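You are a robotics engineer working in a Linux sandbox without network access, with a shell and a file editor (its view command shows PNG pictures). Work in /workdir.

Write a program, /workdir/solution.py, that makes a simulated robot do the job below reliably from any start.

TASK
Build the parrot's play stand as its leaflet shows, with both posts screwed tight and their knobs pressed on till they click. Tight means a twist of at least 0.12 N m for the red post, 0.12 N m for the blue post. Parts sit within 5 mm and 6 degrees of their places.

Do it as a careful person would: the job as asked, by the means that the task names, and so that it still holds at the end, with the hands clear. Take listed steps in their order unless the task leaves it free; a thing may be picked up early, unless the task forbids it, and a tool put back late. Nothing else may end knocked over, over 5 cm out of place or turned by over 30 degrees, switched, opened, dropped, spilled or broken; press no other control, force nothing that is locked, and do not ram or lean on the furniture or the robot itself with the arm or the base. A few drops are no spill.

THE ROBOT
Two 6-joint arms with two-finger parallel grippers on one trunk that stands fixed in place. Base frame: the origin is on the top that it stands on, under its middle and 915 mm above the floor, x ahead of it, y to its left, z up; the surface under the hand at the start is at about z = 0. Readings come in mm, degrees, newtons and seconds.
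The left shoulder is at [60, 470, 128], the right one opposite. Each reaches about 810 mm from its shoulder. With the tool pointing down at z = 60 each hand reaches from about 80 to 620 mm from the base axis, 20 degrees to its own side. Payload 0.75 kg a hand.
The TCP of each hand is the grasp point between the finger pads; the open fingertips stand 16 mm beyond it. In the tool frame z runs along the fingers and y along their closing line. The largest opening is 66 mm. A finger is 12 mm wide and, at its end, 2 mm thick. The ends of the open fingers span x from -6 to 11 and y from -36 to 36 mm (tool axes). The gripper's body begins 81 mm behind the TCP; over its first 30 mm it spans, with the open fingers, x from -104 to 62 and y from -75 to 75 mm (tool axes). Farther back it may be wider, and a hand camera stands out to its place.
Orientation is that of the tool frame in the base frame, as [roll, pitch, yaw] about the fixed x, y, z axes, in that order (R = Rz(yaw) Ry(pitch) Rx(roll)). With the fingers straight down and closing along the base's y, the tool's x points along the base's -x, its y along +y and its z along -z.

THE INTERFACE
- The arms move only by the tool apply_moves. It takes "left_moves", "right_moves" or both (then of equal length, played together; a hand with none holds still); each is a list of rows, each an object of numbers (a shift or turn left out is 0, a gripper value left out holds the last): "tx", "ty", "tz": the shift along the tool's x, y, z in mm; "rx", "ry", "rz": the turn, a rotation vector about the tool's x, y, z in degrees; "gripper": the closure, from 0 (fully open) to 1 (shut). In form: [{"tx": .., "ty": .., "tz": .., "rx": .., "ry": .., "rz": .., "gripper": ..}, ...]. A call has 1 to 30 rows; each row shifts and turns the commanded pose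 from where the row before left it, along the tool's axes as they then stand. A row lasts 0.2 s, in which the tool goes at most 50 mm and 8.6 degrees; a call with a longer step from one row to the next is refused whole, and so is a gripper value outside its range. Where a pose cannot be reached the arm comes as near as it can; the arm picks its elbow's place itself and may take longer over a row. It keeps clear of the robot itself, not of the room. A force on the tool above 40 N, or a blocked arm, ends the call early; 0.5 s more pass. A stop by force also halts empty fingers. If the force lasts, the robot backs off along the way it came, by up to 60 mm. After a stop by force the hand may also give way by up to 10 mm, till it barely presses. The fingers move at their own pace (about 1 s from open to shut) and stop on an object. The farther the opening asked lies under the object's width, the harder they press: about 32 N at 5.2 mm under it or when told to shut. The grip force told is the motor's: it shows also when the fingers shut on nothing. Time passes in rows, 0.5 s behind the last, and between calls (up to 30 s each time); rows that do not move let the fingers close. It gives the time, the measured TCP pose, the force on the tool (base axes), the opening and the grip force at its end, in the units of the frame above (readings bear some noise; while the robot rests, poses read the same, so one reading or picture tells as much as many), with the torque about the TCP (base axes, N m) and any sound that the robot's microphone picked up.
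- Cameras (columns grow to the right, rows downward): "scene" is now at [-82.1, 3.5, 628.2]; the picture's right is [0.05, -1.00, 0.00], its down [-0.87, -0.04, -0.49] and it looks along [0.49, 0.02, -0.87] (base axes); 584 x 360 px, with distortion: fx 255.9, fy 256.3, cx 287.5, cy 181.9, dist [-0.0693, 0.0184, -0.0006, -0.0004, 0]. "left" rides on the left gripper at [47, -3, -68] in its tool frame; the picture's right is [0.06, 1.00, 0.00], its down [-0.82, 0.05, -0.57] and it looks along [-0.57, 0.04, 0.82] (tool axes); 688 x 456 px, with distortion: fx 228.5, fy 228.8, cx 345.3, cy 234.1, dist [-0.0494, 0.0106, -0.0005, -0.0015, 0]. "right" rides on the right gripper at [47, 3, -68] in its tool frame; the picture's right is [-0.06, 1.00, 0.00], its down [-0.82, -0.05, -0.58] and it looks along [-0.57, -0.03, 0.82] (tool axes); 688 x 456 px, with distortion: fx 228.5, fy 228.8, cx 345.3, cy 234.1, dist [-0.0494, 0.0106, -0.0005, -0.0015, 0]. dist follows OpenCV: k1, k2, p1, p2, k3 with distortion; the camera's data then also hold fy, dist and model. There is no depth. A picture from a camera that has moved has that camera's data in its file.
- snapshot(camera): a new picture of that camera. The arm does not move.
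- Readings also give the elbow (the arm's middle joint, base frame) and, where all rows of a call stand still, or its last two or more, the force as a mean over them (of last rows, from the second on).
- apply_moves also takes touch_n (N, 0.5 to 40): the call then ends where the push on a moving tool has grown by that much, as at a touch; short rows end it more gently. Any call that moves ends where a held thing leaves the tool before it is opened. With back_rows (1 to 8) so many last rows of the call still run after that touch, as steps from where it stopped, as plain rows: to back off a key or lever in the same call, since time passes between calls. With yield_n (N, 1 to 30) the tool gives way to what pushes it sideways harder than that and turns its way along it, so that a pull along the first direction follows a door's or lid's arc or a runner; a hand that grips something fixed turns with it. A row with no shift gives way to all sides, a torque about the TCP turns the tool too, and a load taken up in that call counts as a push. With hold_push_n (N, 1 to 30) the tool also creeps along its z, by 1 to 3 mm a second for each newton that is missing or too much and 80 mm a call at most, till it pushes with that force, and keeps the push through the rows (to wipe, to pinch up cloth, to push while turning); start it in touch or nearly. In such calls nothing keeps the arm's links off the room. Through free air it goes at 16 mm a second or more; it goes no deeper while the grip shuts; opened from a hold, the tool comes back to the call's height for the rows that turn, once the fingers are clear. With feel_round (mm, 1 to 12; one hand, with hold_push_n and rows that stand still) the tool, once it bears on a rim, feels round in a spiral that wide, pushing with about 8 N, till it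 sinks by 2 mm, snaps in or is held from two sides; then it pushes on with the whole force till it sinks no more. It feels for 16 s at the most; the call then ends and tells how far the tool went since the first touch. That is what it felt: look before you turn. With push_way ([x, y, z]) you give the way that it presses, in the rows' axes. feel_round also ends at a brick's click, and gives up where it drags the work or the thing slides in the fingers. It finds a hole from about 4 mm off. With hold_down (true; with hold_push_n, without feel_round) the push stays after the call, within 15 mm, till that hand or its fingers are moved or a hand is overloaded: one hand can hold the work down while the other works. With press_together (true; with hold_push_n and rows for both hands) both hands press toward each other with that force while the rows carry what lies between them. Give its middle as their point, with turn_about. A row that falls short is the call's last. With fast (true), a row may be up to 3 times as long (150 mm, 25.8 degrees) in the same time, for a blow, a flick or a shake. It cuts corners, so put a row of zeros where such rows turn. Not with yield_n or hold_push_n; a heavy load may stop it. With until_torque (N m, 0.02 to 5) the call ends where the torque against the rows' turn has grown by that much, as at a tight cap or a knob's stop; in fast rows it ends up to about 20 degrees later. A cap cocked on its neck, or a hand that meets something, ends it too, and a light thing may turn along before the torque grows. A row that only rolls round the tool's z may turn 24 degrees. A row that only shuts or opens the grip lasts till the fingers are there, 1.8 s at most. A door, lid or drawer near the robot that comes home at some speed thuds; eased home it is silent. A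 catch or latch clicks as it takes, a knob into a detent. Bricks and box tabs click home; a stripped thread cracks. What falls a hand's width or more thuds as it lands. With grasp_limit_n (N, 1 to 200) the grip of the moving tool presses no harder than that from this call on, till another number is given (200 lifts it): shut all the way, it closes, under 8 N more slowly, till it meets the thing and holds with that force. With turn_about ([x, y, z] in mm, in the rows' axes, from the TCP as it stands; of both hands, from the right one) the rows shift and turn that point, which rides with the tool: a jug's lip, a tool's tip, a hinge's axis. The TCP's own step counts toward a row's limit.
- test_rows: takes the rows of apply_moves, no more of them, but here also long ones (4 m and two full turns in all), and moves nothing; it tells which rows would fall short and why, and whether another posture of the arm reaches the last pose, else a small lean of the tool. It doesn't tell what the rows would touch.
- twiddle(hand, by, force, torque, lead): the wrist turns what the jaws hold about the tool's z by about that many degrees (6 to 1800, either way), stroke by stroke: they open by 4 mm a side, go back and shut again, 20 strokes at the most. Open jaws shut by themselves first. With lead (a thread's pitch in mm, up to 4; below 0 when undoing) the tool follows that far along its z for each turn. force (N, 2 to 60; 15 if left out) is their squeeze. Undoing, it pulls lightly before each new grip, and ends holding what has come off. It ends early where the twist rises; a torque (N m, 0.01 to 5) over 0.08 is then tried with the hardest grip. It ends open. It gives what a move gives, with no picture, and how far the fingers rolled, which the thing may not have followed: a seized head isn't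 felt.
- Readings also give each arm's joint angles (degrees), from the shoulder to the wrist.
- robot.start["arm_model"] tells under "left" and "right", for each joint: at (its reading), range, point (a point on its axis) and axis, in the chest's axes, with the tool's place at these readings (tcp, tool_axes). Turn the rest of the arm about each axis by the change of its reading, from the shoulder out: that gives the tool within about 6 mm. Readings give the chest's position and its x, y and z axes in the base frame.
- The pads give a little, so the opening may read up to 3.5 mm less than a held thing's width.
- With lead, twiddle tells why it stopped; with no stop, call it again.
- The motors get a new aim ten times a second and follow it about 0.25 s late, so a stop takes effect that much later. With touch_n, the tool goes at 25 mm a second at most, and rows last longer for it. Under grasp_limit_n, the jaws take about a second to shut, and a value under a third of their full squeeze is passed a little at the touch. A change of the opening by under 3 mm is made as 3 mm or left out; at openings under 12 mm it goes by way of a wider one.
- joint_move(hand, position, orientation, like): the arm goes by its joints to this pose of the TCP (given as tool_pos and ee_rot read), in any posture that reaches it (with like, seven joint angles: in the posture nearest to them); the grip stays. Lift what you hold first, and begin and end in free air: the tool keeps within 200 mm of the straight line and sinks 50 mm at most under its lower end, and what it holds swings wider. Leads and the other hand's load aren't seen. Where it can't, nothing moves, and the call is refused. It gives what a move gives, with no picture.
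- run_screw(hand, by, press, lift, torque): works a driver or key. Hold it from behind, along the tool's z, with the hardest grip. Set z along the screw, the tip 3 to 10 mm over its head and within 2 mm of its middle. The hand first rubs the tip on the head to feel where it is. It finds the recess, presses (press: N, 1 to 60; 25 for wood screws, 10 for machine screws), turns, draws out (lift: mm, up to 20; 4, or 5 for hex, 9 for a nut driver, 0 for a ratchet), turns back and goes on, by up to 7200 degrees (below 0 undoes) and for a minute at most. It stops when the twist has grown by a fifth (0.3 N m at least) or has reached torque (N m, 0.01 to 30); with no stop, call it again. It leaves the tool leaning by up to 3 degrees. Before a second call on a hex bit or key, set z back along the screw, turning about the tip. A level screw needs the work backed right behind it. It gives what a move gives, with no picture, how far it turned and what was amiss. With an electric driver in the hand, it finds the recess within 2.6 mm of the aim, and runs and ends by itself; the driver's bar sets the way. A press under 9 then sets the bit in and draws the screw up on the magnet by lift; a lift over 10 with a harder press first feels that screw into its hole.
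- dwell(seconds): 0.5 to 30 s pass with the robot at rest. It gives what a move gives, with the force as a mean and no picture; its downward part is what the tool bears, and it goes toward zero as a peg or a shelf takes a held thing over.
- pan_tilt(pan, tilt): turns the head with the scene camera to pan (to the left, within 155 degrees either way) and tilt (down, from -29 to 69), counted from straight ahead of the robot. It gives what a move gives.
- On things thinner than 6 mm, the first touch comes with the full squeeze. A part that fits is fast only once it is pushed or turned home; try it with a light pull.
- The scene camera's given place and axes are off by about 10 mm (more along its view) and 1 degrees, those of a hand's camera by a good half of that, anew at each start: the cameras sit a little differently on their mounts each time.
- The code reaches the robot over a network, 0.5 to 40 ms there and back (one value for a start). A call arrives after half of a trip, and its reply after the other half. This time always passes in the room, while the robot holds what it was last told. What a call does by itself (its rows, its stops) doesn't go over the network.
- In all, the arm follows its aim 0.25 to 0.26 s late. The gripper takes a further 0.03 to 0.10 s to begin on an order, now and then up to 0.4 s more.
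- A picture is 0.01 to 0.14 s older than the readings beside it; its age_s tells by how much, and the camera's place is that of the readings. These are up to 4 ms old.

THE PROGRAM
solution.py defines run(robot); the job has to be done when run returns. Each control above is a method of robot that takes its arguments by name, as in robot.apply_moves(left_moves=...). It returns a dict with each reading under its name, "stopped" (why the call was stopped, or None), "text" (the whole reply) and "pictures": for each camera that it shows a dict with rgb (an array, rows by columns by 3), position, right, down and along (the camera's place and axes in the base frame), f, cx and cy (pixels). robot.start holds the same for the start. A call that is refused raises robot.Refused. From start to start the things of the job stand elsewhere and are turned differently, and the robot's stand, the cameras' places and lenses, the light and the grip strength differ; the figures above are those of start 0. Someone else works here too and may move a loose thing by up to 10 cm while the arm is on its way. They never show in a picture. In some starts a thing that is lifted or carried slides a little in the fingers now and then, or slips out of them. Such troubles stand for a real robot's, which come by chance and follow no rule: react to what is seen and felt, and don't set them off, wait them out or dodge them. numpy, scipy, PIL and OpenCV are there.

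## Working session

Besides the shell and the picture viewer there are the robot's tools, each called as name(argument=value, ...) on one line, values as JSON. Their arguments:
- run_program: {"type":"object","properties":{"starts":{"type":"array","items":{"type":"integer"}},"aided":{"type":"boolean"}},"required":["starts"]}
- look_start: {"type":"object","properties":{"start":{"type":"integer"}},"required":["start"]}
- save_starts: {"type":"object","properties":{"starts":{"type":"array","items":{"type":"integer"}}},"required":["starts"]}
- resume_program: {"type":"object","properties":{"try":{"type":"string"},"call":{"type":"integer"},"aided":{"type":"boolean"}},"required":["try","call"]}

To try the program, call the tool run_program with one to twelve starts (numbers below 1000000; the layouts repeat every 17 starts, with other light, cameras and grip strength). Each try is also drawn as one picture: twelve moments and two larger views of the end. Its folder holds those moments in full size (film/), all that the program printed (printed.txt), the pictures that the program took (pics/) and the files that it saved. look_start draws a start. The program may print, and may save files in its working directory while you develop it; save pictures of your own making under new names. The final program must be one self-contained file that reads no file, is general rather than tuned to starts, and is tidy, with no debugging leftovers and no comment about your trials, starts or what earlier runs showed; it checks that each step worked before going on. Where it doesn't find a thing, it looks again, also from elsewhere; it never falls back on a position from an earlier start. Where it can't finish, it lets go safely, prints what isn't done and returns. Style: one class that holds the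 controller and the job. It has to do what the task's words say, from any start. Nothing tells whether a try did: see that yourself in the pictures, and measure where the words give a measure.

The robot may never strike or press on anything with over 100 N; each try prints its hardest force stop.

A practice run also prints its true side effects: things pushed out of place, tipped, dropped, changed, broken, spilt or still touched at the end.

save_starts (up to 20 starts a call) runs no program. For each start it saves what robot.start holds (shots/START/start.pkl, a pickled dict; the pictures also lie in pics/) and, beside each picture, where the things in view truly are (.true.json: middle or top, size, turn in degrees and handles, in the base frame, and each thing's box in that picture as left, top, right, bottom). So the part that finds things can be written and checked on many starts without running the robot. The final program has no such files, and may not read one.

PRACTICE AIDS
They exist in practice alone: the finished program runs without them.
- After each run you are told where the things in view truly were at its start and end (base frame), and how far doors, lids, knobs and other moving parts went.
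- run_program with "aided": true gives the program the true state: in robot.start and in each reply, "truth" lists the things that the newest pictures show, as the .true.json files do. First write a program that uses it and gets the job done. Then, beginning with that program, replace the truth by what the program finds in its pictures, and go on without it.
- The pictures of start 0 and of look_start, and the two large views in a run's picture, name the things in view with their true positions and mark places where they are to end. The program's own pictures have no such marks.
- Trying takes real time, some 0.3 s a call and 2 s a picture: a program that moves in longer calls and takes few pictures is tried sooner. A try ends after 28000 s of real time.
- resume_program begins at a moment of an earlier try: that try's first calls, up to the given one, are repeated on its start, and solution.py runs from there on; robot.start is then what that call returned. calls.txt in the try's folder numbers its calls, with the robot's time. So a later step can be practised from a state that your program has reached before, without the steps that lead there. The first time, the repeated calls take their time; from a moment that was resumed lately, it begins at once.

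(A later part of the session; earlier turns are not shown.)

```bash
cd /workdir; cat src/f_belief.py src/h_survey.py
```

```text
# ---------------------------------------------------------------- the controller and the job

PLAY = np.array([1.0, 1.0, 1.0, 0.22, 0.22, 0.22])  # how far a tool may lie from where its arm's model puts it
MISFIT = np.array([0.12, 0.12, 0.12, 0.0012, 0.0012, 0.0012, 0.35])  # of a shape in one picture: mm, radians, pixels
WRIST, SHOULDER_JOINT = np.array([0, 0, 0, 1, 1, 1.0]), np.eye(6)[1]
WORK_AREA = np.array([[-60.0, -630.0], [500.0, 630.0]])
SURVEY_SPOTS = {'left': [(250, 60), (240, 250)], 'right': [(260, -200), (340, -390)]}
TALLEST_PART = 215.0
SURROUNDINGS = [shape(solids=[solid]) for solid in (
    box(475, 600, -200, 200, 0, 100), box(505, 600, -640, 460, 0, 150), box(600, 660, -640, 460, 0, 330),
    box(410, 620, -800, -640, 0, 340), drum(50, 0, 70), box(-150, 18, -32, 32, 0, 120), box(-150, 0, -25, 25, 0, 220),
    box(-150, -25, -25, 25, 0, 560), box(-150, -10, -60, 60, 560, 700))]


def area_around(spot, reach=170.0):
    return np.clip(spot + np.array([[-reach], [reach]]), *WORK_AREA)


class Trouble(Exception):
    """A step did not go as it should."""


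class Blocked(Trouble):
    """No hand can take a part where it lies."""


class PlayStandBuilder:
    """Keeps a belief about the arms, cameras and parts, corrects it from pictures, and builds the stand.

    The belief is a tree of nodes, each with its pose in its parent's frame, and one covariance over all of them.
    """

    def __init__(self, robot):
        self.robot = robot
        self.reading = robot.start
        self.covariance = np.zeros((0, 0))
        self.nodes = []
        self.fixed = self.new_unknowns(np.zeros(6))
        self.arms = {hand: self.new_arm(hand) for hand in HANDS}
        self.cameras = {hand: arm.camera for hand, arm in self.arms.items()}
        self.cameras['scene'] = self.new_node(None, camera_pose(robot.start['pictures']['scene']), (9, 9, 11, 1, 1, 1))
        self.things = {name: self.new_thing(name, form) for name, form in kit().items()}
        self.base = self.things['base']
        self.surveying, self.watching, self.clicked = True, False, False

    # ------------------------------------------------------------ belief

    def new_unknowns(self, spreads):
        count = len(self.covariance)
        self.covariance = np.pad(self.covariance, (0, len(spreads)))
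        self.covariance[count:, count:] = np.diag(np.square(spreads))
        return np.arange(count, count + len(spreads))

    def new_node(self, parent, place, spreads, arm=None, **more):
        self.nodes.append(Record(parent=parent, place=place, at=self.new_unknowns(spreads), arm=arm, **more))
        return self.nodes[-1]

    def new_thing(self, name, form):
        """A thing is found while its place is known; it is fast once it is screwed tight or has clicked."""
        kind = next((word for word in name.split() if word in STYLES), 'base')
        return self.new_node(None, np.eye(4), np.zeros(6), name=name, form=form, kind=kind, style=STYLES.get(kind),
                             ends=STYLES[kind].ends if kind in STYLES else None, seat=seats().get(name),
                             found=False, fast=kind not in ('post', 'knob'), share=0.0, shown=0.0)

    def new_arm(self, hand):
        """An arm's unknowns: its stand, each joint's offset and sag, the play that is left, and the camera's mount."""
        q = joints_of(self.reading, hand)
        told = links(hand, q)[0]
        arm = Record(hand=hand, q=q, aim=told, aim_known=False, calibrated=False, held=None, grasped=0.0, closure=0.0, opening=OPEN, errors=np.zeros(12),
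                     bias=np.zeros(6), trail=TRAIL.copy(), trail_covariance=TRAIL_SPREAD[:, None] ** 2 * np.eye(3),
                     at=self.new_unknowns([1.2, 1.2, 1.2, 2.2, 2.2, 2.5, 0, 0.12, 0.2, 0.5, 0.5, 0]),
                     mount=inverse(told) @ camera_pose(self.robot.start['pictures'][hand]))
        stand = self.new_node(None, pose(SHOULDERS[hand]), (2, 2, 2, 0.3, 0.3, 0))
        arm.tool = self.new_node(stand, np.eye(4), PLAY, arm, ends=np.outer(BOTH, 15 * Y))
        arm.camera = self.new_node(arm.tool, arm.mount, (6, 6, 6, 0.5, 0.5, 0.5))
        return arm

    def locate(self, node):
        """The pose of a node, and how each unknown would shift and turn it (as a twist about the origin)."""
        outer, slopes = self.locate(node.parent) if node.parent else (np.eye(4), np.zeros((6, len(self.covariance))))
        if node.arm:
            arm, load = node.arm, burdens(node.arm.hand, node.arm.q)
            outer = outer @ pose(-SHOULDERS[arm.hand])
            tool, points, axes = links(arm.hand, arm.q + arm.errors[:6] + arm.errors[6:] * load)
            joints = twists(apply(outer, points), axes @ outer[:3, :3].T)
            slopes[:, arm.at] = np.c_[joints, joints * load]
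            outer = outer @ tool
        place = outer @ node.place
        slopes[:3, node.at[:3]] = outer[:3, :3]
        slopes[:, node.at[3:]] = twists(place[:3, 3], outer[:3, :3].T)
        return place, slopes

    def where(self, node):
        return self.locate(node)[0]

    def known(self):
        return [thing for thing in self.things.values() if thing.found and (thing.parent is not self.base or self.base.found)]

    def put(self, thing, place, spreads, parent=None):
        """Starts the belief about a thing afresh; place and spreads are in the frame of its new parent."""
        thing.parent, thing.place = parent, place
        self.covariance[thing.at] = self.covariance[:, thing.at] = 0
        self.loosen(thing, spreads)

    def loosen(self, node, spreads):
        self.covariance[node.at, node.at] += np.square(spreads)

    def allow_slip(self, arm, amount):
        """Allows for the held thing having slid between the pads by about so much, or swung about them."""
        thing = arm.held
        ways = block_diag(np.eye(3), np.eye(3))
        ways[:3, 3:] = twists(6 * Z - thing.place[:3, 3], np.eye(3))[:3]
        ways *= amount * np.array([1, 0.3, 1, 0.5, 2, 0.5])
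        self.covariance[np.ix_(thing.at, thing.at)] += ways @ ways.T

    def correct(self, change):
        for node in self.nodes:
            node.place = nudged(node.place, change[node.at])
        for arm in self.arms.values():
            arm.errors = arm.errors + change[arm.at]

    def follow(self, arm, q):
        """Takes in new joint angles; the farther the tool went, the less is known of its play."""
        step = gap(links(arm.hand, arm.q)[0], links(arm.hand, q)[0])
        arm.q = q
        kept = np.exp(-(length(step[:3]) + 3 * length(step[3:])) / 250)
        arm.tool.place = nudged(np.eye(4), kept * gap(np.eye(4), arm.tool.place))
        self.covariance[arm.tool.at] *= kept
        self.covariance[:, arm.tool.at] *= kept
        self.loosen(arm.tool, PLAY * np.sqrt((1.08 if step.any() else 1.02) - kept ** 2))

    def note(self, reading):
        """Takes in a reply of the robot, and tells what went amiss in that call, if anything."""
        self.reading = reading
        self.clicked |= 'snap' in reading['text']
        for hand, arm in self.arms.items():
            self.follow(arm, joints_of(reading, hand))
            arm.opening = max(reading[hand + '_opening'], 0.0)
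        for arm in self.arms.values():
            if arm.held and arm.opening < 3:
                thing, arm.held = arm.held, None
                self.put(thing, self.where(thing), np.zeros(6))
                thing.found = False
                self.guess_aim(arm)
                raise Trouble(f'the {thing.name} has slipped out of the fingers')
            if arm.held and abs(arm.opening - arm.grasped) > 2:
                self.allow_slip(arm, 3)
                arm.grasped = arm.opening
        return reading['stopped'] or ('a pose is out of reach' if 'out of reach' in reading['text'] else None)

    # ------------------------------------------------------------ seeing

    def study(self, camera, picture, things, spheres):
        """Corrects the belief so that the things lie on their edges in the picture.

        Each thing is left with how many of its edge points showed and the share of them that matched.
        """
        change, trusted, count = np.zeros(len(self.covariance)), np.ones(len(things)), len(things)
        for rounds in range(12):
            picture.pose, eye_slopes = self.locate(camera)
            places, slopes = zip(*[self.locate(thing) for thing in things])
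            marks = visible_marks(picture, [(thing.form, place) for thing, place in zip(things, places)], spheres)
            owned = (marks.owners == np.arange(count)[:, None]).astype(float)
            if not len(marks.points):
                shown = share = np.zeros(count)
                break
            middles = np.array([apply(place, thing.form.middle) for thing, place in zip(things, places)])
            moves = np.array(slopes) - eye_slopes
            moves[:, :3] += np.cross(moves[:, 3:], middles[:, :, None], axis=1)
            linked = moves.reshape(6 * count, -1) @ self.covariance
            expected = linked @ moves.reshape(6 * count, -1).T
            grain = np.maximum(0.4 * length(marks.slopes), 1.0)
            rates = np.c_[marks.slopes, cross(marks.points - middles[marks.owners], marks.slopes), grain]
            own = expected.reshape(count, 6, count, 6)[np.arange(count), :, np.arange(count)]
            scatter = np.sqrt(np.abs(np.einsum('ni,nij,nj->n', rates[:, :6], own[marks.owners], rates[:, :6])))
            extra = np.minimum(3 * scatter, 45) * 0.6 ** rounds
            reaches = 2 * grain + extra
            offsets, found = find_edges(picture, marks, reaches)
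            last = rounds > 0 and np.percentile(extra / grain, 95) < 1.2 or rounds == 11
            misses, so_far = -offsets, (moves @ change).ravel()
            for narrowing in (2, 3, 4, 5, 5):
                widths = np.maximum(reaches / narrowing, 0.6 * grain)
                weights = (found * marks.weights * trusted[marks.owners] / np.maximum(widths, 0.9 * grain) ** 2
                           / (1 + (misses / widths) ** 2) ** 1.5)
                firm = ((owned * weights) @ (rates[:, :, None] * rates[:, None]).reshape(-1, 49)).reshape(-1, 7, 7)
                pull = ((owned * weights * offsets) @ rates)[..., None]
                eased = np.linalg.solve(np.eye(7) + firm * MISFIT ** 2, np.concatenate([firm, pull], 2))
                firm = block_diag(*eased[:, :6, :6])
                gain = np.linalg.inv(np.eye(6 * count) + firm @ expected)
                total = linked.T @ gain @ (firm @ so_far + eased[:, :6, 7].ravel())
                misses = ((moves @ (total - change))[marks.owners] * rates[:, :6]).sum(1) - offsets
                shown = owned @ marks.weights
                share = owned @ (marks.weights * found * (np.abs(misses) < 1.1 * grain)) / np.maximum(shown, 1)
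                if last and narrowing == 4:
                    trusted = (share > 0.3) & (shown > 4)
            self.correct(total - change)
            change = total
            if last:
                self.covariance -= linked.T @ gain @ firm @ linked
                self.covariance = (self.covariance + self.covariance.T) / 2
                break
        picture.pose = self.where(camera)
        for k, thing in enumerate(things):
            thing.shown, thing.share = shown[k], share[k]

    def calibrate(self, arm, picture):
        """Finds how a hand's camera sits on its mount, from the dark fingers in its picture; tells whether they matched."""
        fingers = Record(parent=arm.tool, place=np.eye(4), at=self.fixed, arm=None, form=finger_shape(OPEN))
        picture.pose = arm.mount
        marks = visible_marks(picture, [(fingers.form, fingers.place)], NO_SPHERES)
        shifts = lattice(*[np.arange(-16.5, 17, 1.5)] * 3)
        pixels = pixels_of(picture, marks.points - shifts[:, None])
        contrast = sample(picture.light, pixels + 4 * marks.normals) - sample(picture.light, pixels - 4 * marks.normals)
        best = shifts[np.minimum(contrast, 1).mean(1).argmax()]
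        self.put(arm.camera, shifted(arm.mount, best), (1.5, 1.5, 1.5, 0.5, 0.5, 0.5), arm.tool)
        self.study(arm.camera, picture, [fingers], NO_SPHERES)
        self.report('mount', arm.hand, best, gap(arm.mount, arm.camera.place), fingers.share)
        return fingers.share > 0.78

    def take_picture(self, name):
        """A picture with its camera's believed pose; that of a hand has its own fingers blanked out."""
        picture = develop(self.robot.snapshot(camera=name)['pictures'][name])
        if name in HANDS:
            arm = self.arms[name]
            if self.surveying and not arm.calibrated:
                arm.calibrated = self.calibrate(arm, picture)
            blank_fingers(picture, arm.camera.place, arm.opening)
        picture.pose = self.where(self.cameras[name])
        return picture

    def other_arms(self, name):
        return np.vstack([self.arm_spheres(arm) for hand, arm in self.arms.items() if hand != name])

    def look(self, name, picture=None):
        """Takes a picture and corrects the belief from it, with more doubt where it does not match at first."""
        picture = picture or self.take_picture(name)
        things, spheres, before, best = self.known(), self.other_arms(name), self.memory(), None
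        for doubt in (0, 1, 3, 7):
            self.recall(before)
            for arm in self.arms.values():
                self.loosen(arm.tool, min(doubt, 3) * PLAY * (arm.hand == name))
                if arm.held:
                    self.allow_slip(arm, doubt)
            self.loosen(self.base, doubt * np.array([1.5, 1.5, 0, 0, 0, 0.5]))
            self.study(self.cameras[name], picture, things, spheres)
            matches = [(thing.share, thing.shown) for thing in things]
            score = sum(share * np.sqrt(shown) for share, shown in matches) / max(sum(np.sqrt(shown) for _, shown in matches), 1)
            main = min([thing.share for thing in things if thing.shown > 20 and (thing is self.base or self.holder(thing))], default=1)
            if best is None or score + main > best[0] + 0.06:
                best = (score + main, self.memory(), matches)
            if score > 0.6 and main > 0.6 or doubt == 3 and main > 0.45:
                break
        self.recall(best[1])
        for thing, (share, shown) in zip(things, best[2]):
            thing.share, thing.shown = share, shown
        picture.pose = self.where(self.cameras[name])
        return picture

    def holder(self, thing):
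        return next((arm for arm in self.arms.values() if arm.held is thing), None)

    def pin(self, name, picture, thing, found):
        """Corrects the belief so that the thing shows about where a search of the picture has found it."""
        points = thing.form.middle + 0.6 * thing.form.radius * turnable(thing.form, found) * spokes(4) @ found[:3, :3]
        place, slopes = self.locate(thing)
        slopes = slopes - self.locate(self.cameras[name])[1]
        misses = (pixels_of(picture, apply(found, points)) - pixels_of(picture, apply(place, points))).ravel()
        rates = np.vstack([(pixels_of(picture, point + np.eye(3)) - pixels_of(picture, point)).T
                           @ (slopes[:3] + np.cross(slopes[3:], point, axis=0)) for point in apply(place, points)])
        noise = (4 if thing is self.base else 2.5) ** 2 * np.eye(len(misses))
        gain = self.covariance @ rates.T @ np.linalg.inv(rates @ self.covariance @ rates.T + noise)
        self.covariance -= gain @ rates @ self.covariance
        self.correct(gain @ misses)
        picture.pose = self.where(self.cameras[name])

    def memory(self):
        return ([(node.parent, node.place) for node in self.nodes], [arm.errors for arm in self.arms.values()],
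                self.covariance.copy())

    def recall(self, memory):
        for node, (parent, place) in zip(self.nodes, memory[0]):
            node.parent, node.place = parent, place
        for arm, errors in zip(self.arms.values(), memory[1]):
            arm.errors = errors
        self.covariance = memory[2].copy()

    def find(self, name, picture, thing, area=WORK_AREA, anyhow=False, afresh=True):
        """Searches a picture for a thing within the area, and tells whether it was there.

        With anyhow it may also have fallen, or lie on the base.  Unless afresh, the thing is taken to be where it was
        and the camera to be off.
        """
        camera, before, best = self.cameras[name], self.memory(), Record(merit=0.0)
        others = [other for other in self.known() if other is not thing and other.parent is not thing]
        spheres = np.vstack([self.other_arms(name), *[moved_spheres(self.where(other), other.form.beads)
                                                       for other in others if other is not self.base]])
        floors, slack = ([0], 0.1) if thing is self.base else ([TRAY_FLOOR / 2, BASE_TOP], 4) if anyhow else ([TRAY_FLOOR], 0.5)

        def possible(place, floor):
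            beads = moved_spheres(place, thing.form.beads)
            return self.room(beads, others).min() > -4 and (floor < BASE_TOP or self.room(beads - [0, 0, 9, 0], others).min() < 0)

        places = [(score, place) for floor in floors for lie in thing.form.lies[:None if anyhow else 1]
                  for score, place in likely_places(picture, thing.form, lie, floor, *area)[:40]
                  if score > 0.5 and (not afresh or possible(place, floor))]
        for score, place in sorted(places, key=lambda found: -found[0])[:8]:
            if afresh:
                self.put(thing, place, (100, 100, slack, slack, slack, 30 * turnable(thing.form, place)))
            self.pin(name, picture, thing, place)
            self.study(camera, picture, [thing], spheres)
            self.report('  cand', thing.name, name, round(float(score), 2), place[:3, 3], round(thing.share, 2), round(thing.shown))
            if thing.share > 0.55 and thing.shown > 10 and score * thing.share > max(best.merit, 0.36):
                best = Record(merit=score * thing.share, belief=self.memory(), match=(thing.share, thing.shown))
            self.recall(before)
            picture.pose = self.where(camera)
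            if best.merit > 0.7:
                break
        if best.merit:
            self.recall(best.belief)
            picture.pose = self.where(camera)
            thing.found, (thing.share, thing.shown) = True, best.match
        return best.merit > 0

    def has_moved(self, name, picture, thing):
        """Tells whether a loose thing matches a picture better nearby than where it was; if so it is believed there."""
        before, match, middle = self.memory(), (thing.share, thing.shown), apply(self.where(thing), thing.form.middle)
        if (self.find(name, picture, thing, area_around(middle[:2], 125), anyhow=True) and thing.share > match[0] + 0.2
                and length((apply(self.where(thing), thing.form.middle) - middle)[:2]) > 5):
            self.report('MOVED', thing.name, match, thing.share, middle, self.where(thing)[:3, 3])
            return True
        self.recall(before)
        picture.pose = self.where(self.cameras[name])
        thing.share, thing.shown = match
        return False

    def report(self, *words):
        print(*words)

    # ------------------------------------------------------------ finding the parts

    def survey(self):
        """Finds every part, and learns how each arm and camera lies to its readings."""
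        for arm in self.arms.values():
            self.park(arm)
        picture = self.take_picture('scene')
        self.find('scene', picture, self.base)
        for name, thing in self.things.items():
            if name.split()[0] in HUES:
                self.find('scene', picture, thing)
        for hand, spots in SURVEY_SPOTS.items():
            for spot in spots:
                picture = self.view(self.arms[hand], spot)
                if picture and spot is spots[0]:
                    self.find(hand, picture, self.base, afresh=not self.base.found)
                if picture:
                    self.look(hand, picture)
                    for thing in self.things.values():
                        if not thing.found and thing is not self.base:
                            self.find(hand, picture, thing, area_around(spot))
            self.park(self.arms[hand])
        for thing in self.things.values():
            if not thing.found:
                with suppress(Trouble):
                    self.search(thing, WORK_AREA.mean(0))
        self.surveying = False

    def look_at(self, spot, distance=370.0):
        """Looks down on a spot with each free hand that can, the nearer one first; yields the hand and its picture."""
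        for hand in sorted(HANDS, key=lambda hand: length(SHOULDERS[hand][:2] - spot)):
            if not self.arms[hand].held:
                self.park(self.other(self.arms[hand]))
                picture = self.view(self.arms[hand], spot, distance)
                if picture:
                    yield hand, self.look(hand, picture)

    def is_there(self, thing):
        """Tells whether a close look shows a thing where it is believed to be."""
        self.loosen(thing, (1.5, 1.5, 0, 0, 0, turnable(thing.form, thing.place)))
        distance = 370 if self.surveying else 230 + thing.form.radius
        for hand, picture in self.look_at(apply(self.where(thing), thing.form.middle)[:2], distance):
            if thing.share > 0.55 and thing.shown > 10:
                return True
        return False

    def search(self, thing, around):
        """Looks for a thing, standing or fallen: around a spot, from the head, and then ever farther from the spot."""
        def views():
            for hand, picture in self.look_at(around):
                yield hand, picture, area_around(around)
            for arm in self.arms.values():
                self.park(arm)
            yield 'scene', self.look('scene'), WORK_AREA
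            grid = lattice((100, 350), np.arange(-500, 501, 200), [0])[:, :2]
            for spot in grid[np.argsort(length(grid - around))]:
                for hand, picture in islice(self.look_at(spot), 1):
                    yield hand, picture, area_around(spot)

        thing.found = False
        for name, picture, area in views():
            thing.found = self.find(name, picture, thing, area, anyhow=not self.surveying) and self.is_there(thing)
            if thing.found:
                return
        raise Trouble(f'the {thing.name} is nowhere to be seen')
```

```bash
cd /workdir; cat src/g_motion.py; cat dev/dev_solution.py; cat dev/hooks.py
```

```text
    # ------------------------------------------------------------ room
    # Joint angles in plans are the true ones; as_told() turns them into readings.

    def posture(self, arm):
        return arm.q + arm.errors[:6] + arm.errors[6:] * burdens(arm.hand, arm.q)

    def as_told(self, arm, q):
        return q - arm.errors[:6] - arm.errors[6:] * burdens(arm.hand, q - arm.errors[:6])

    def footing(self, arm):
        return arm.tool.parent.place @ pose(-SHOULDERS[arm.hand])

    def joints_to(self, arm, tools, near=np.zeros(6)):
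        return joints_for(arm.hand, inverse(self.footing(arm)) @ tools @ inverse(arm.tool.place), near)

    def arm_spheres(self, arm, q=None, opening=None):
        spheres = arm_spheres(arm.hand, self.posture(arm) if q is None else q, arm.opening if opening is None else opening)
        spheres[..., :3] = apply(self.footing(arm), spheres[..., :3])
        return spheres

    def room(self, spheres, things):
        """The distance of each sphere from the things and the surroundings, as far as it matters."""
        least = np.minimum(spheres[..., 2] - spheres[..., 3], 35.0)
        for form, place in [(thing.form, self.where(thing)) for thing in things] + [(form, np.eye(4)) for form in SURROUNDINGS]:
            points = apply(inverse(place), spheres[..., :3])
            near = (np.abs(points - form.middle) < form.half + spheres[..., 3:] + 35).all(-1)
            if near.any():
                distances = np.min([distance_to(solid, points[near]) for solid in form.solids], 0)
                least[near] = np.minimum(least[near], distances - spheres[near][:, 3])
        return least

    def clearances(self, arm, q, opening=None, alone=False):
        """How far each sphere of the arm keeps from everything else at these postures, its own foot and limbs included.

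        Unless alone, what it holds counts as part of it, and the other arm as an obstacle.
        """
        spheres = self.arm_spheres(arm, q, opening)
        limbs = spheres[..., -LIMBS:, :]
        own = np.concatenate([limbs[..., :LIMBS // 2 + 2, :], limbs[..., :1, :] + FOOT], -2)
        floors, is_limb = np.zeros(spheres.shape[-2]), np.arange(spheres.shape[-2]) >= spheres.shape[-2] - LIMBS
        floors[FINGERS:] = TRAY_RIM
        floors[:-LIMBS] += TALLEST_PART * self.surveying
        if arm.held and not alone:
            tools, count = self.footing(arm) @ links(arm.hand, q)[0], len(arm.held.form.beads)
            spheres = np.concatenate([spheres, moved_spheres(tools @ arm.held.place, arm.held.form.beads)], -2)
            floors, is_limb = np.r_[floors, np.full(count, TRAY_FLOOR)], np.pad(is_limb, (0, count))
        least = np.min([self.room(spheres, [thing for thing in self.known() if thing is not arm.held]),
                        spheres[..., 2] - spheres[..., 3] - floors, np.where(is_limb, np.inf, sphere_gaps(spheres, own) - 5)], 0)
        return least if alone else np.minimum(least, sphere_gaps(spheres, self.other_arms(arm.hand)) - 12)

    def rate(self, arm, tools, opening):
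        """Costs and joint angles for a stack of ways, each a list of tool poses; the cost is infinite where one fails."""
        q = self.joints_to(arm, tools)
        spare = leeway(q - arm.errors[:6]).min(-1)
        fine = (spare > 0) & (np.abs(q[..., 4]).min(-1) > 10) & (np.abs(np.diff(q, axis=-2, prepend=q[..., :1, :])).max((-1, -2)) < 45)
        costs = np.full(fine.shape, np.inf)
        if fine.any():
            clear = np.concatenate([self.clearances(arm, some, opening, alone=True).min(-2)
                                    for some in np.array_split(q[fine], fine.sum() // 100 + 1)])
            groups = np.stack([group.min(-1) for group in np.split(clear, [TIPS, FINGERS], -1)], -1)
            costs[fine] = np.where((groups > [-1.5, 0, 2]).all(-1), 0, np.inf) + (
                3 * (np.maximum(1 - groups / [4, 9, 28], 0) ** 2).sum(-1) + np.maximum(12 - spare[fine], 0) / 8
                + np.maximum(np.abs(q[fine][:, 0, 3]) - 20, 0) / 60 + np.abs(q[fine][:, 0, 5]) / 400
                + np.maximum(30 - np.abs(q[fine][:, 0, 4]), 0) / 20 + np.maximum(58 - q[fine][..., 2].min(-1), 0) / 10)
        return costs, q

    def plan(self, arm, goal, margin=30.0):
        """A chain of postures that leads the arm to the goal with room to spare, or None."""
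        start = self.posture(arm)
        ends = np.array([start, goal])
        at_ends = self.clearances(arm, ends).min(-1)

        def free(a, b):
            q = joint_way(a, b, int(np.abs((b - a) * LEVERS).sum() / 25) + 2)
            away = np.abs((q[:, None] - ends) * LEVERS).sum(-1)
            return (self.clearances(arm, q).min(-1) >= np.minimum((at_ends - 0.5 + 0.1 * away).min(1), margin)).all()

        if free(start, goal):
            return [start, goal]
        chance = np.random.default_rng(0)
        for boldness in (0.3, 0.6, 1.2):
            vias = []
            for end, other in (ends, ends[::-1]):
                tool = links(arm.hand, end)[0]
                raised = joints_for(arm.hand, np.array([shifted(tool, (Z - back * tool[:3, 2]) * rise / (1 + back))
                                                        for back in (0, 3) for rise in (30, 70, 120, 180)]), end)
                drawn = end + chance.normal(size=(24, 6)) * [15, 15, 25, 15, 40, 40] * boldness + [0, -35 * boldness, 0, 0, 0, 0]
                drawn += (other - end) * chance.uniform(0, 0.4, (24, 1))
                vias.append([end] + [via for via in np.vstack([raised, drawn])
                                     if leeway(via - arm.errors[:6]) > 0 and abs(via[4]) > 20 and free(end, via)])
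            chains = sorted(([start, a, b, goal] for a in vias[0] for b in vias[1]),
                            key=lambda chain: length(np.diff(chain, axis=0) * LEVERS).sum())
            for chain in chains[:40] + chains[40::6]:
                if free(chain[1], chain[2]):
                    return chain
        return None

    # ------------------------------------------------------------ moving

    def rows_to(self, arm, aims):
        """The rows that take the commanded pose through the aims."""
        rows = []
        for aim in aims:
            step = gap(arm.aim, aim)
            for part in between(arm.aim, aim, int(max(length(step[:3]) / 49, length(step[3:]) / 8.5)) + 1):
                step = gap(np.eye(4), inverse(arm.aim) @ part)
                rows.append(dict(zip(('tx', 'ty', 'tz', 'rx', 'ry', 'rz'), step.tolist()), gripper=arm.closure))
                arm.aim = part
        return rows

    def command(self, arm, aims, **options):
        """Moves the commanded pose through the aims, and tells what went amiss, if anything."""
        for first in range(0, len(aims), 24):
            rows = self.rows_to(arm, aims[first:first + 24])
            for some in (rows[:30], rows[30:]):
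                amiss = some and self.note(self.robot.apply_moves(**{arm.hand + '_moves': some}, **options))
                if amiss:
                    self.guess_aim(arm)
                    if arm.held:
                        self.allow_slip(arm, 3)
                        self.note(self.robot.dwell(seconds=1.0))
                    return amiss
        return None

    def guess_aim(self, arm):
        """After a stop, or a skill of the robot's own, the commanded pose is only roughly known."""
        arm.aim, arm.aim_known = links(arm.hand, self.ahead(arm, arm.q)[0])[0], False

    def reset_aim(self, arm):
        """Tells the arm outright to stay where it is, so that rows count from a known pose again."""
        self.guess_aim(arm)
        with suppress(self.robot.Refused):
            self.note(self.robot.joint_move(hand=arm.hand, position=arm.aim[:3, 3].tolist(),
                                            orientation=Rotation.from_matrix(arm.aim[:3, :3]).as_euler('xyz', degrees=True).tolist(),
                                            like=list(self.reading[arm.hand + '_joint angles'])))
            arm.aim_known = True

    def ahead(self, arm, told, lead=np.zeros(6)):
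        """The command that brings the joints to these angles, and the terms of which their trail is made up.

        lead is 1 or -1 for a joint that is moving, and 0 for one that is to stay.
        """
        load = burdens(arm.hand, told)
        terms = np.c_[load, lead, lead * np.abs(load)]
        return told + (arm.trail * terms).sum(1) + arm.bias, terms

    def track(self, arm, postures, free=True, **options):
        """Leads the arm through the postures; in free air, it learns from where it ends how its joints trail."""
        aims, before, lead = [], arm.q, np.zeros(6)
        for q in postures:
            told = self.as_told(arm, q)
            lead = np.clip(lead + (told - before) / 0.12, -1, 1)
            aim, terms = self.ahead(arm, told, lead)
            aims.append(aim)
            before = told
        stopped = self.command(arm, links(arm.hand, np.array(aims))[0], **options)
        arm.aim_known &= not free or abs(told[4]) < 15 or np.abs((told - arm.q) * LEVERS).max() < 25
        if free and arm.aim_known and abs(told[4]) > 15:
            linked = (arm.trail_covariance @ terms[..., None])[..., 0]
            gains = linked / ((linked * terms).sum(1) + (0.18 + 0.6 * (1 - np.abs(lead))) ** 2)[:, None]
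            short = np.clip(told - arm.q, -0.6, 0.6) + arm.bias
            arm.trail += gains * short[:, None]
            arm.bias = 0.55 * short
            arm.trail_covariance += (0.03 * TRAIL_SPREAD[:, None]) ** 2 * np.eye(3) - gains[:, :, None] * linked[:, None]
        return stopped

    def travel(self, arm, goal):
        """Takes the arm to a posture by a clear way."""
        if not arm.aim_known:
            self.reset_aim(arm)
        chain = self.plan(arm, goal) or self.plan(arm, goal, 12.0)
        if not chain:
            raise Trouble(f'the {arm.hand} arm finds no clear way')
        dense = np.vstack([joint_way(a, b, 30) for a, b in zip(chain, chain[1:])])
        tools = links(arm.hand, dense)[0]
        steps = np.max([length(np.diff(tools[:, :3, 3], axis=0)) / 42, length(turn_of(inverse(tools[:-1]) @ tools[1:])) / 7.5,
                        np.abs(np.diff(dense, axis=0)).max(1) / 8], 0)
        clock = np.r_[0, np.cumsum(steps + 1e-9)]
        count = int(clock[-1]) + 1
        times = np.interp(np.arange(1, count + 4), [0, 1, count + 0.01, count + 2], [0, min(0.5, clock[-1] / 3), max(clock[-1] - 0.7, clock[-1] * 2 / 3), clock[-1]])
        self.expect_free(self.track(arm, np.array([np.interp(times, clock, joint) for joint in dense.T]).T))

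    def expect_free(self, stopped):
        if stopped:
            raise Trouble(stopped)

    def reaches(self, arm, tools):
        """Whether the arm can take these poses from its present posture."""
        q = self.joints_to(arm, tools, self.posture(arm))
        return leeway(q - arm.errors[:6]).min() > min(leeway(arm.q), -2.5) - 0.5

    def glide(self, arm, tool, pace=15.0, **options):
        """Moves the tool along a straight line, by pace a row."""
        here = self.where(arm.tool)
        step = gap(here, tool)
        tools = between(here, tool, int(max(length(step[:3]), 4 * length(step[3:])) / pace) + 1)
        if not self.reaches(arm, tools):
            raise Trouble(f'the {arm.hand} arm cannot reach')
        q = self.joints_to(arm, tools, self.posture(arm))
        self.expect_free(self.track(arm, np.vstack([q, q[-1]]), **options))

    def creep(self, arm, change, **options):
        """Turns some joints a little; the others are told to stay where their friction holds them best."""
        self.expect_free(self.track(arm, self.posture(arm) + np.outer((0.5, 1, 1), change), **options))

    def wiggle(self, arm, change, ways):
        """Turns the commanded joints by change, and swings them to and fro along three ways."""
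        times = np.linspace(0, 1, 17)[1:, None]
        swings = np.sqrt(np.abs(np.sin(np.pi * times))) * np.sin(2 * np.pi * (times * [2.5, 2.5, 1.6] + [0, 0.25, 0]))
        aims = joints_for(arm.hand, arm.aim, arm.q) + np.minimum(4 * times, 1) * change + swings @ ways
        self.expect_free(self.command(arm, links(arm.hand, aims)[0]))

    def grip(self, arm, opening, **options):
        arm.closure = float(np.clip(1 - opening / OPEN, 0, 1))
        self.command(arm, [arm.aim], **options)

    def park(self, arm):
        rest = np.array([8 * np.sign(SHOULDERS[arm.hand][1]), -32, 100, 0, 92, 0])
        if np.abs(self.posture(arm) - rest).max() > 5:
            self.travel(arm, rest)

    def take_post(self, arm, tools, costs, others):
        """Takes a hand to the cheapest of the poses that it can get to clear of other spheres; tells whether there was one."""
        if arm.closure:
            self.grip(arm, OPEN)
        more, q = self.rate(arm, tools[:, None], OPEN)
        costs = np.where(more < np.inf, costs + more + np.abs(q[:, 0, 5]) / 200, np.inf)
        roomy = (q[k, 0] for k in np.argsort(costs)[:120] if costs[k] < np.inf and self.clearances(arm, q[k]).min() > 16
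                 and sphere_gaps(self.arm_spheres(arm, q[k]), others).min() > 35)
        for posture in islice(roomy, 6):
            if self.plan(arm, posture):
                self.travel(arm, posture)
                return True
        return False

    def view(self, arm, spot, distance=370.0):
        """Takes a picture of a spot on the table with a hand's camera from above, if the arm can."""
        eye, point = arm.camera.place[:3, 3], np.r_[spot, 0.0]
        tools = (pose(point) @ ANY_YAW[:, None] @ about(1, np.array([0, -15, -30.0])) @ DOWN
                 @ pose(-eye - distance * unit([-0.27, 0, 1]))).reshape(-1, 4, 4)
        if self.take_post(arm, tools, angle_between(apply(tools, eye[None])[:, 0] - point, Z) / 15, self.other_arms(arm.hand)):
            return self.take_picture(arm.hand)
        return None

    def watch(self, arm, points, way):
        """Posts a hand's camera where it best adds to what the other hand sees of the points, out of that one's way."""
        def sharpness(cameras, spheres):
            sights = apply(inverse(cameras), points)
            seen = (np.abs(sights[..., :2]) < sights[..., 2:] * [1.2, 0.85]).all(-1) & np.array(
                [~behind_spheres(spheres, camera[:3, 3], points) for camera in cameras])
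            ways = unit(points - cameras[:, None, :3, 3])[..., :2]
            return (np.eye(2) - 0.95 * ways[..., None] * ways[..., None, :]) * (seen / length(sights) ** 2)[..., None, None]

        worker, eye = self.other(arm), arm.camera.place[:3, 3]
        spheres = np.vstack([moved_spheres(self.where(thing), thing.form.beads) for thing in self.known() if thing is not self.base])
        spheres = spheres[sphere_gaps(spheres, np.c_[points, np.zeros(len(points))]) > 25]
        tools = (pose(points.mean(0)) @ ANY_YAW[:, None, None] @ about(1, np.array([-38, -25, -10.0]))[:, None] @ DOWN
                 @ pose(-eye - np.outer((130, 170, 230, 320), unit([-0.57, 0, 1])))).reshape(-1, 4, 4)
        both = (sharpness(self.where(worker.camera)[None], spheres) + np.eye(2) / 900 ** 2
                + sharpness(tools @ arm.camera.place, np.vstack([spheres, self.arm_spheres(worker)])))
        swept = self.arm_spheres(worker, self.joints_to(worker, way, self.posture(worker))).reshape(-1, 4)
        return self.take_post(arm, tools, np.linalg.eigvalsh(both).min((1, 2)) ** -0.5 / 25, swept[~np.isnan(swept[:, 0])])
import sys; sys.path.insert(0,'/workdir/dev')
from hooks import *
def run(robot):
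    B=Dev(robot);B.limit=1300;B.most_troubles=9
    B.guarded(B.run)
"""Dev wrapper: logs calls, saves overlays and checkpoints."""
from core import *
import built,traceback
class Spy:
    def __init__(s,robot,B): s.r=robot;s.B=B;s.start=robot.start;s.Refused=robot.Refused;s.calls=0;s.seen={};s.last=robot.start;s.truth=robot.start.get('truth');s.robot0=s.truth or []
    def __getattr__(s,name):
        f=getattr(s.r,name)
        def g(**kw):
            if s.calls>=getattr(s.B,'limit',1e9): raise RuntimeError('call limit')
            s.calls+=1;r=f(**kw)
            if name=='snapshot': s.B.lastname=kw['camera'];s.B.lastdata=r['pictures'][kw['camera']]
            if r.get('truth'):
                s.truth=r['truth']
                held=[a.held.kind for a in s.B.arms.values() if a.held] if hasattr(s.B,'arms') else []
                for t in s.truth:
                    c=np.array(t['centre']);old=s.seen.setdefault(t['name'],[])
                    if not any(length(c-o)<4.5 for o in old):
                        if old and len(old)>=sum(u['name']==t['name'] for u in s.robot0) and not any(h in t['name'] for h in held): s.B.report('   TRUTH',t['name'],c,t['yaw'],t['tilt'])
                        old.append(c)
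            if name not in('snapshot','test_rows'):
                s.last=r;extra=[l for l in r['text'].split('\n') if l and not l.startswith(('left_','right_','clock','chest','head','stops so far')) and 'joints allow' not in l]
                if extra: s.B.report('   TEXT',name,' | '.join(extra))
            return r
        return g
class Dev(PlayStandBuilder):
    keep=True
    def __init__(s,robot,resume=None):
        s.out=open('out.txt','w');s.t0=time.time();s.n=0;s.moves=[];s.verbose=True
        os.makedirs('ov',exist_ok=True);os.makedirs('lk',exist_ok=True);os.makedirs('cp',exist_ok=True)
        if resume:
            d=pickle.load(open(resume,'rb'));s.__dict__.update(d['state']);s.robot=Spy(robot,s);s.robot.calls=d['calls'];s.reading=robot.start
            for n,f in kit().items():
                t=s.things[n];t.form=f;t.style=STYLES.get(t.kind);t.seat=seats().get(n)
                if t.style: t.ends=t.style.ends
            for a in s.arms.values(): a.__dict__.setdefault('calibrated',True)
        else: super().__init__(Spy(robot,s))
    def report(s,*w):
        if w[0]=='  slide': return
        print('%4d %5.0f'%(s.robot.calls,s.reading.get('clock',0)),*[round(x,2) if isinstance(x,float) else x for x in w],file=s.out,flush=True)
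    def dump(s,path,picture):
        forms={t.name:t.form for t in s.things.values()}
        for t in s.things.values(): t.form=None
        st={k:v for k,v in s.__dict__.items() if k not in('out','robot','t0','reading','moves','lastdata','limit','most_troubles')}
        pickle.dump(dict(state=st,pic=s.lastdata,free=np.packbits(picture.free),truth=s.robot.truth),open(path,'wb'))
        for t in s.things.values(): t.form=forms[t.name]
    def checkpoint(s,tag=''):
        st={k:v for k,v in s.__dict__.items() if k not in('out','robot','t0','reading','moves','lastdata','limit','most_troubles')}
        pickle.dump(dict(state=st,calls=s.robot.calls),open('cp/%d.pkl'%s.robot.calls,'wb'));s.report('CHECKPOINT',tag,'real %.0f'%(time.time()-s.t0))
        if tag=='trouble':
            s.most_troubles=getattr(s,'most_troubles',99)-1
            if s.most_troubles<=0: raise RuntimeError('trouble limit')
    def look(s,name,picture=None):
        cam=s.cameras[name];picture=picture or s.take_picture(name);p0=s.where(cam)
        if s.keep: s.dump('lk/%d.pkl'%s.robot.calls,picture)
        super().look(name,picture)
        if s.verbose: s.report('  look',name,gap(p0,s.where(cam)),' '.join('%s:%d/%d'%(t.name[0]+t.name.split()[-1][0],100*t.share,t.shown) for t in s.known() if t.shown>(5 if s.verbose==2 else 20) and (s.verbose==2 or t is s.base or t.parent or t.share<.4)))
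        cv2.imwrite('ov/%04d_%s.jpg'%(s.robot.calls,name),overlay(s,picture,name,1.5,label='%d %s'%(s.robot.calls,name)),[cv2.IMWRITE_JPEG_QUALITY,90])
        return picture
    def track(s,arm,postures,free=True,**o):
        q0=arm.q.copy();r=super().track(arm,postures,free,**o)
        s.moves.append((arm.hand,q0,[s.as_told(arm,q) for q in postures[-4:]],arm.q.copy(),free,r,len(postures),s.robot.calls))
        return r
    def errors(s):
        if not s.robot.truth: return
        TR=truth_poses(s.robot.truth);o=[]
        for t in s.known():
            c=[v for k,v in TR.items() if k==t.name or t.name[-1].isdigit() and k[:3]==t.name[:3]]
            if c: P=s.where(t);Q=min(c,key=lambda Q:length(Q[:3,3]-P[:3,3]));o.append('%s %s'%(t.name,(P[:3,3]-Q[:3,3]).round().astype(int)))
        s.report('ERR',' '.join(o))
    def guarded(s,f):
        try: f()
        except Exception: s.report(traceback.format_exc());print(traceback.format_exc()[-120:])
        pickle.dump(s.moves,open('moves.pkl','wb'));s.report('END real %.0f'%(time.time()-s.t0))
```

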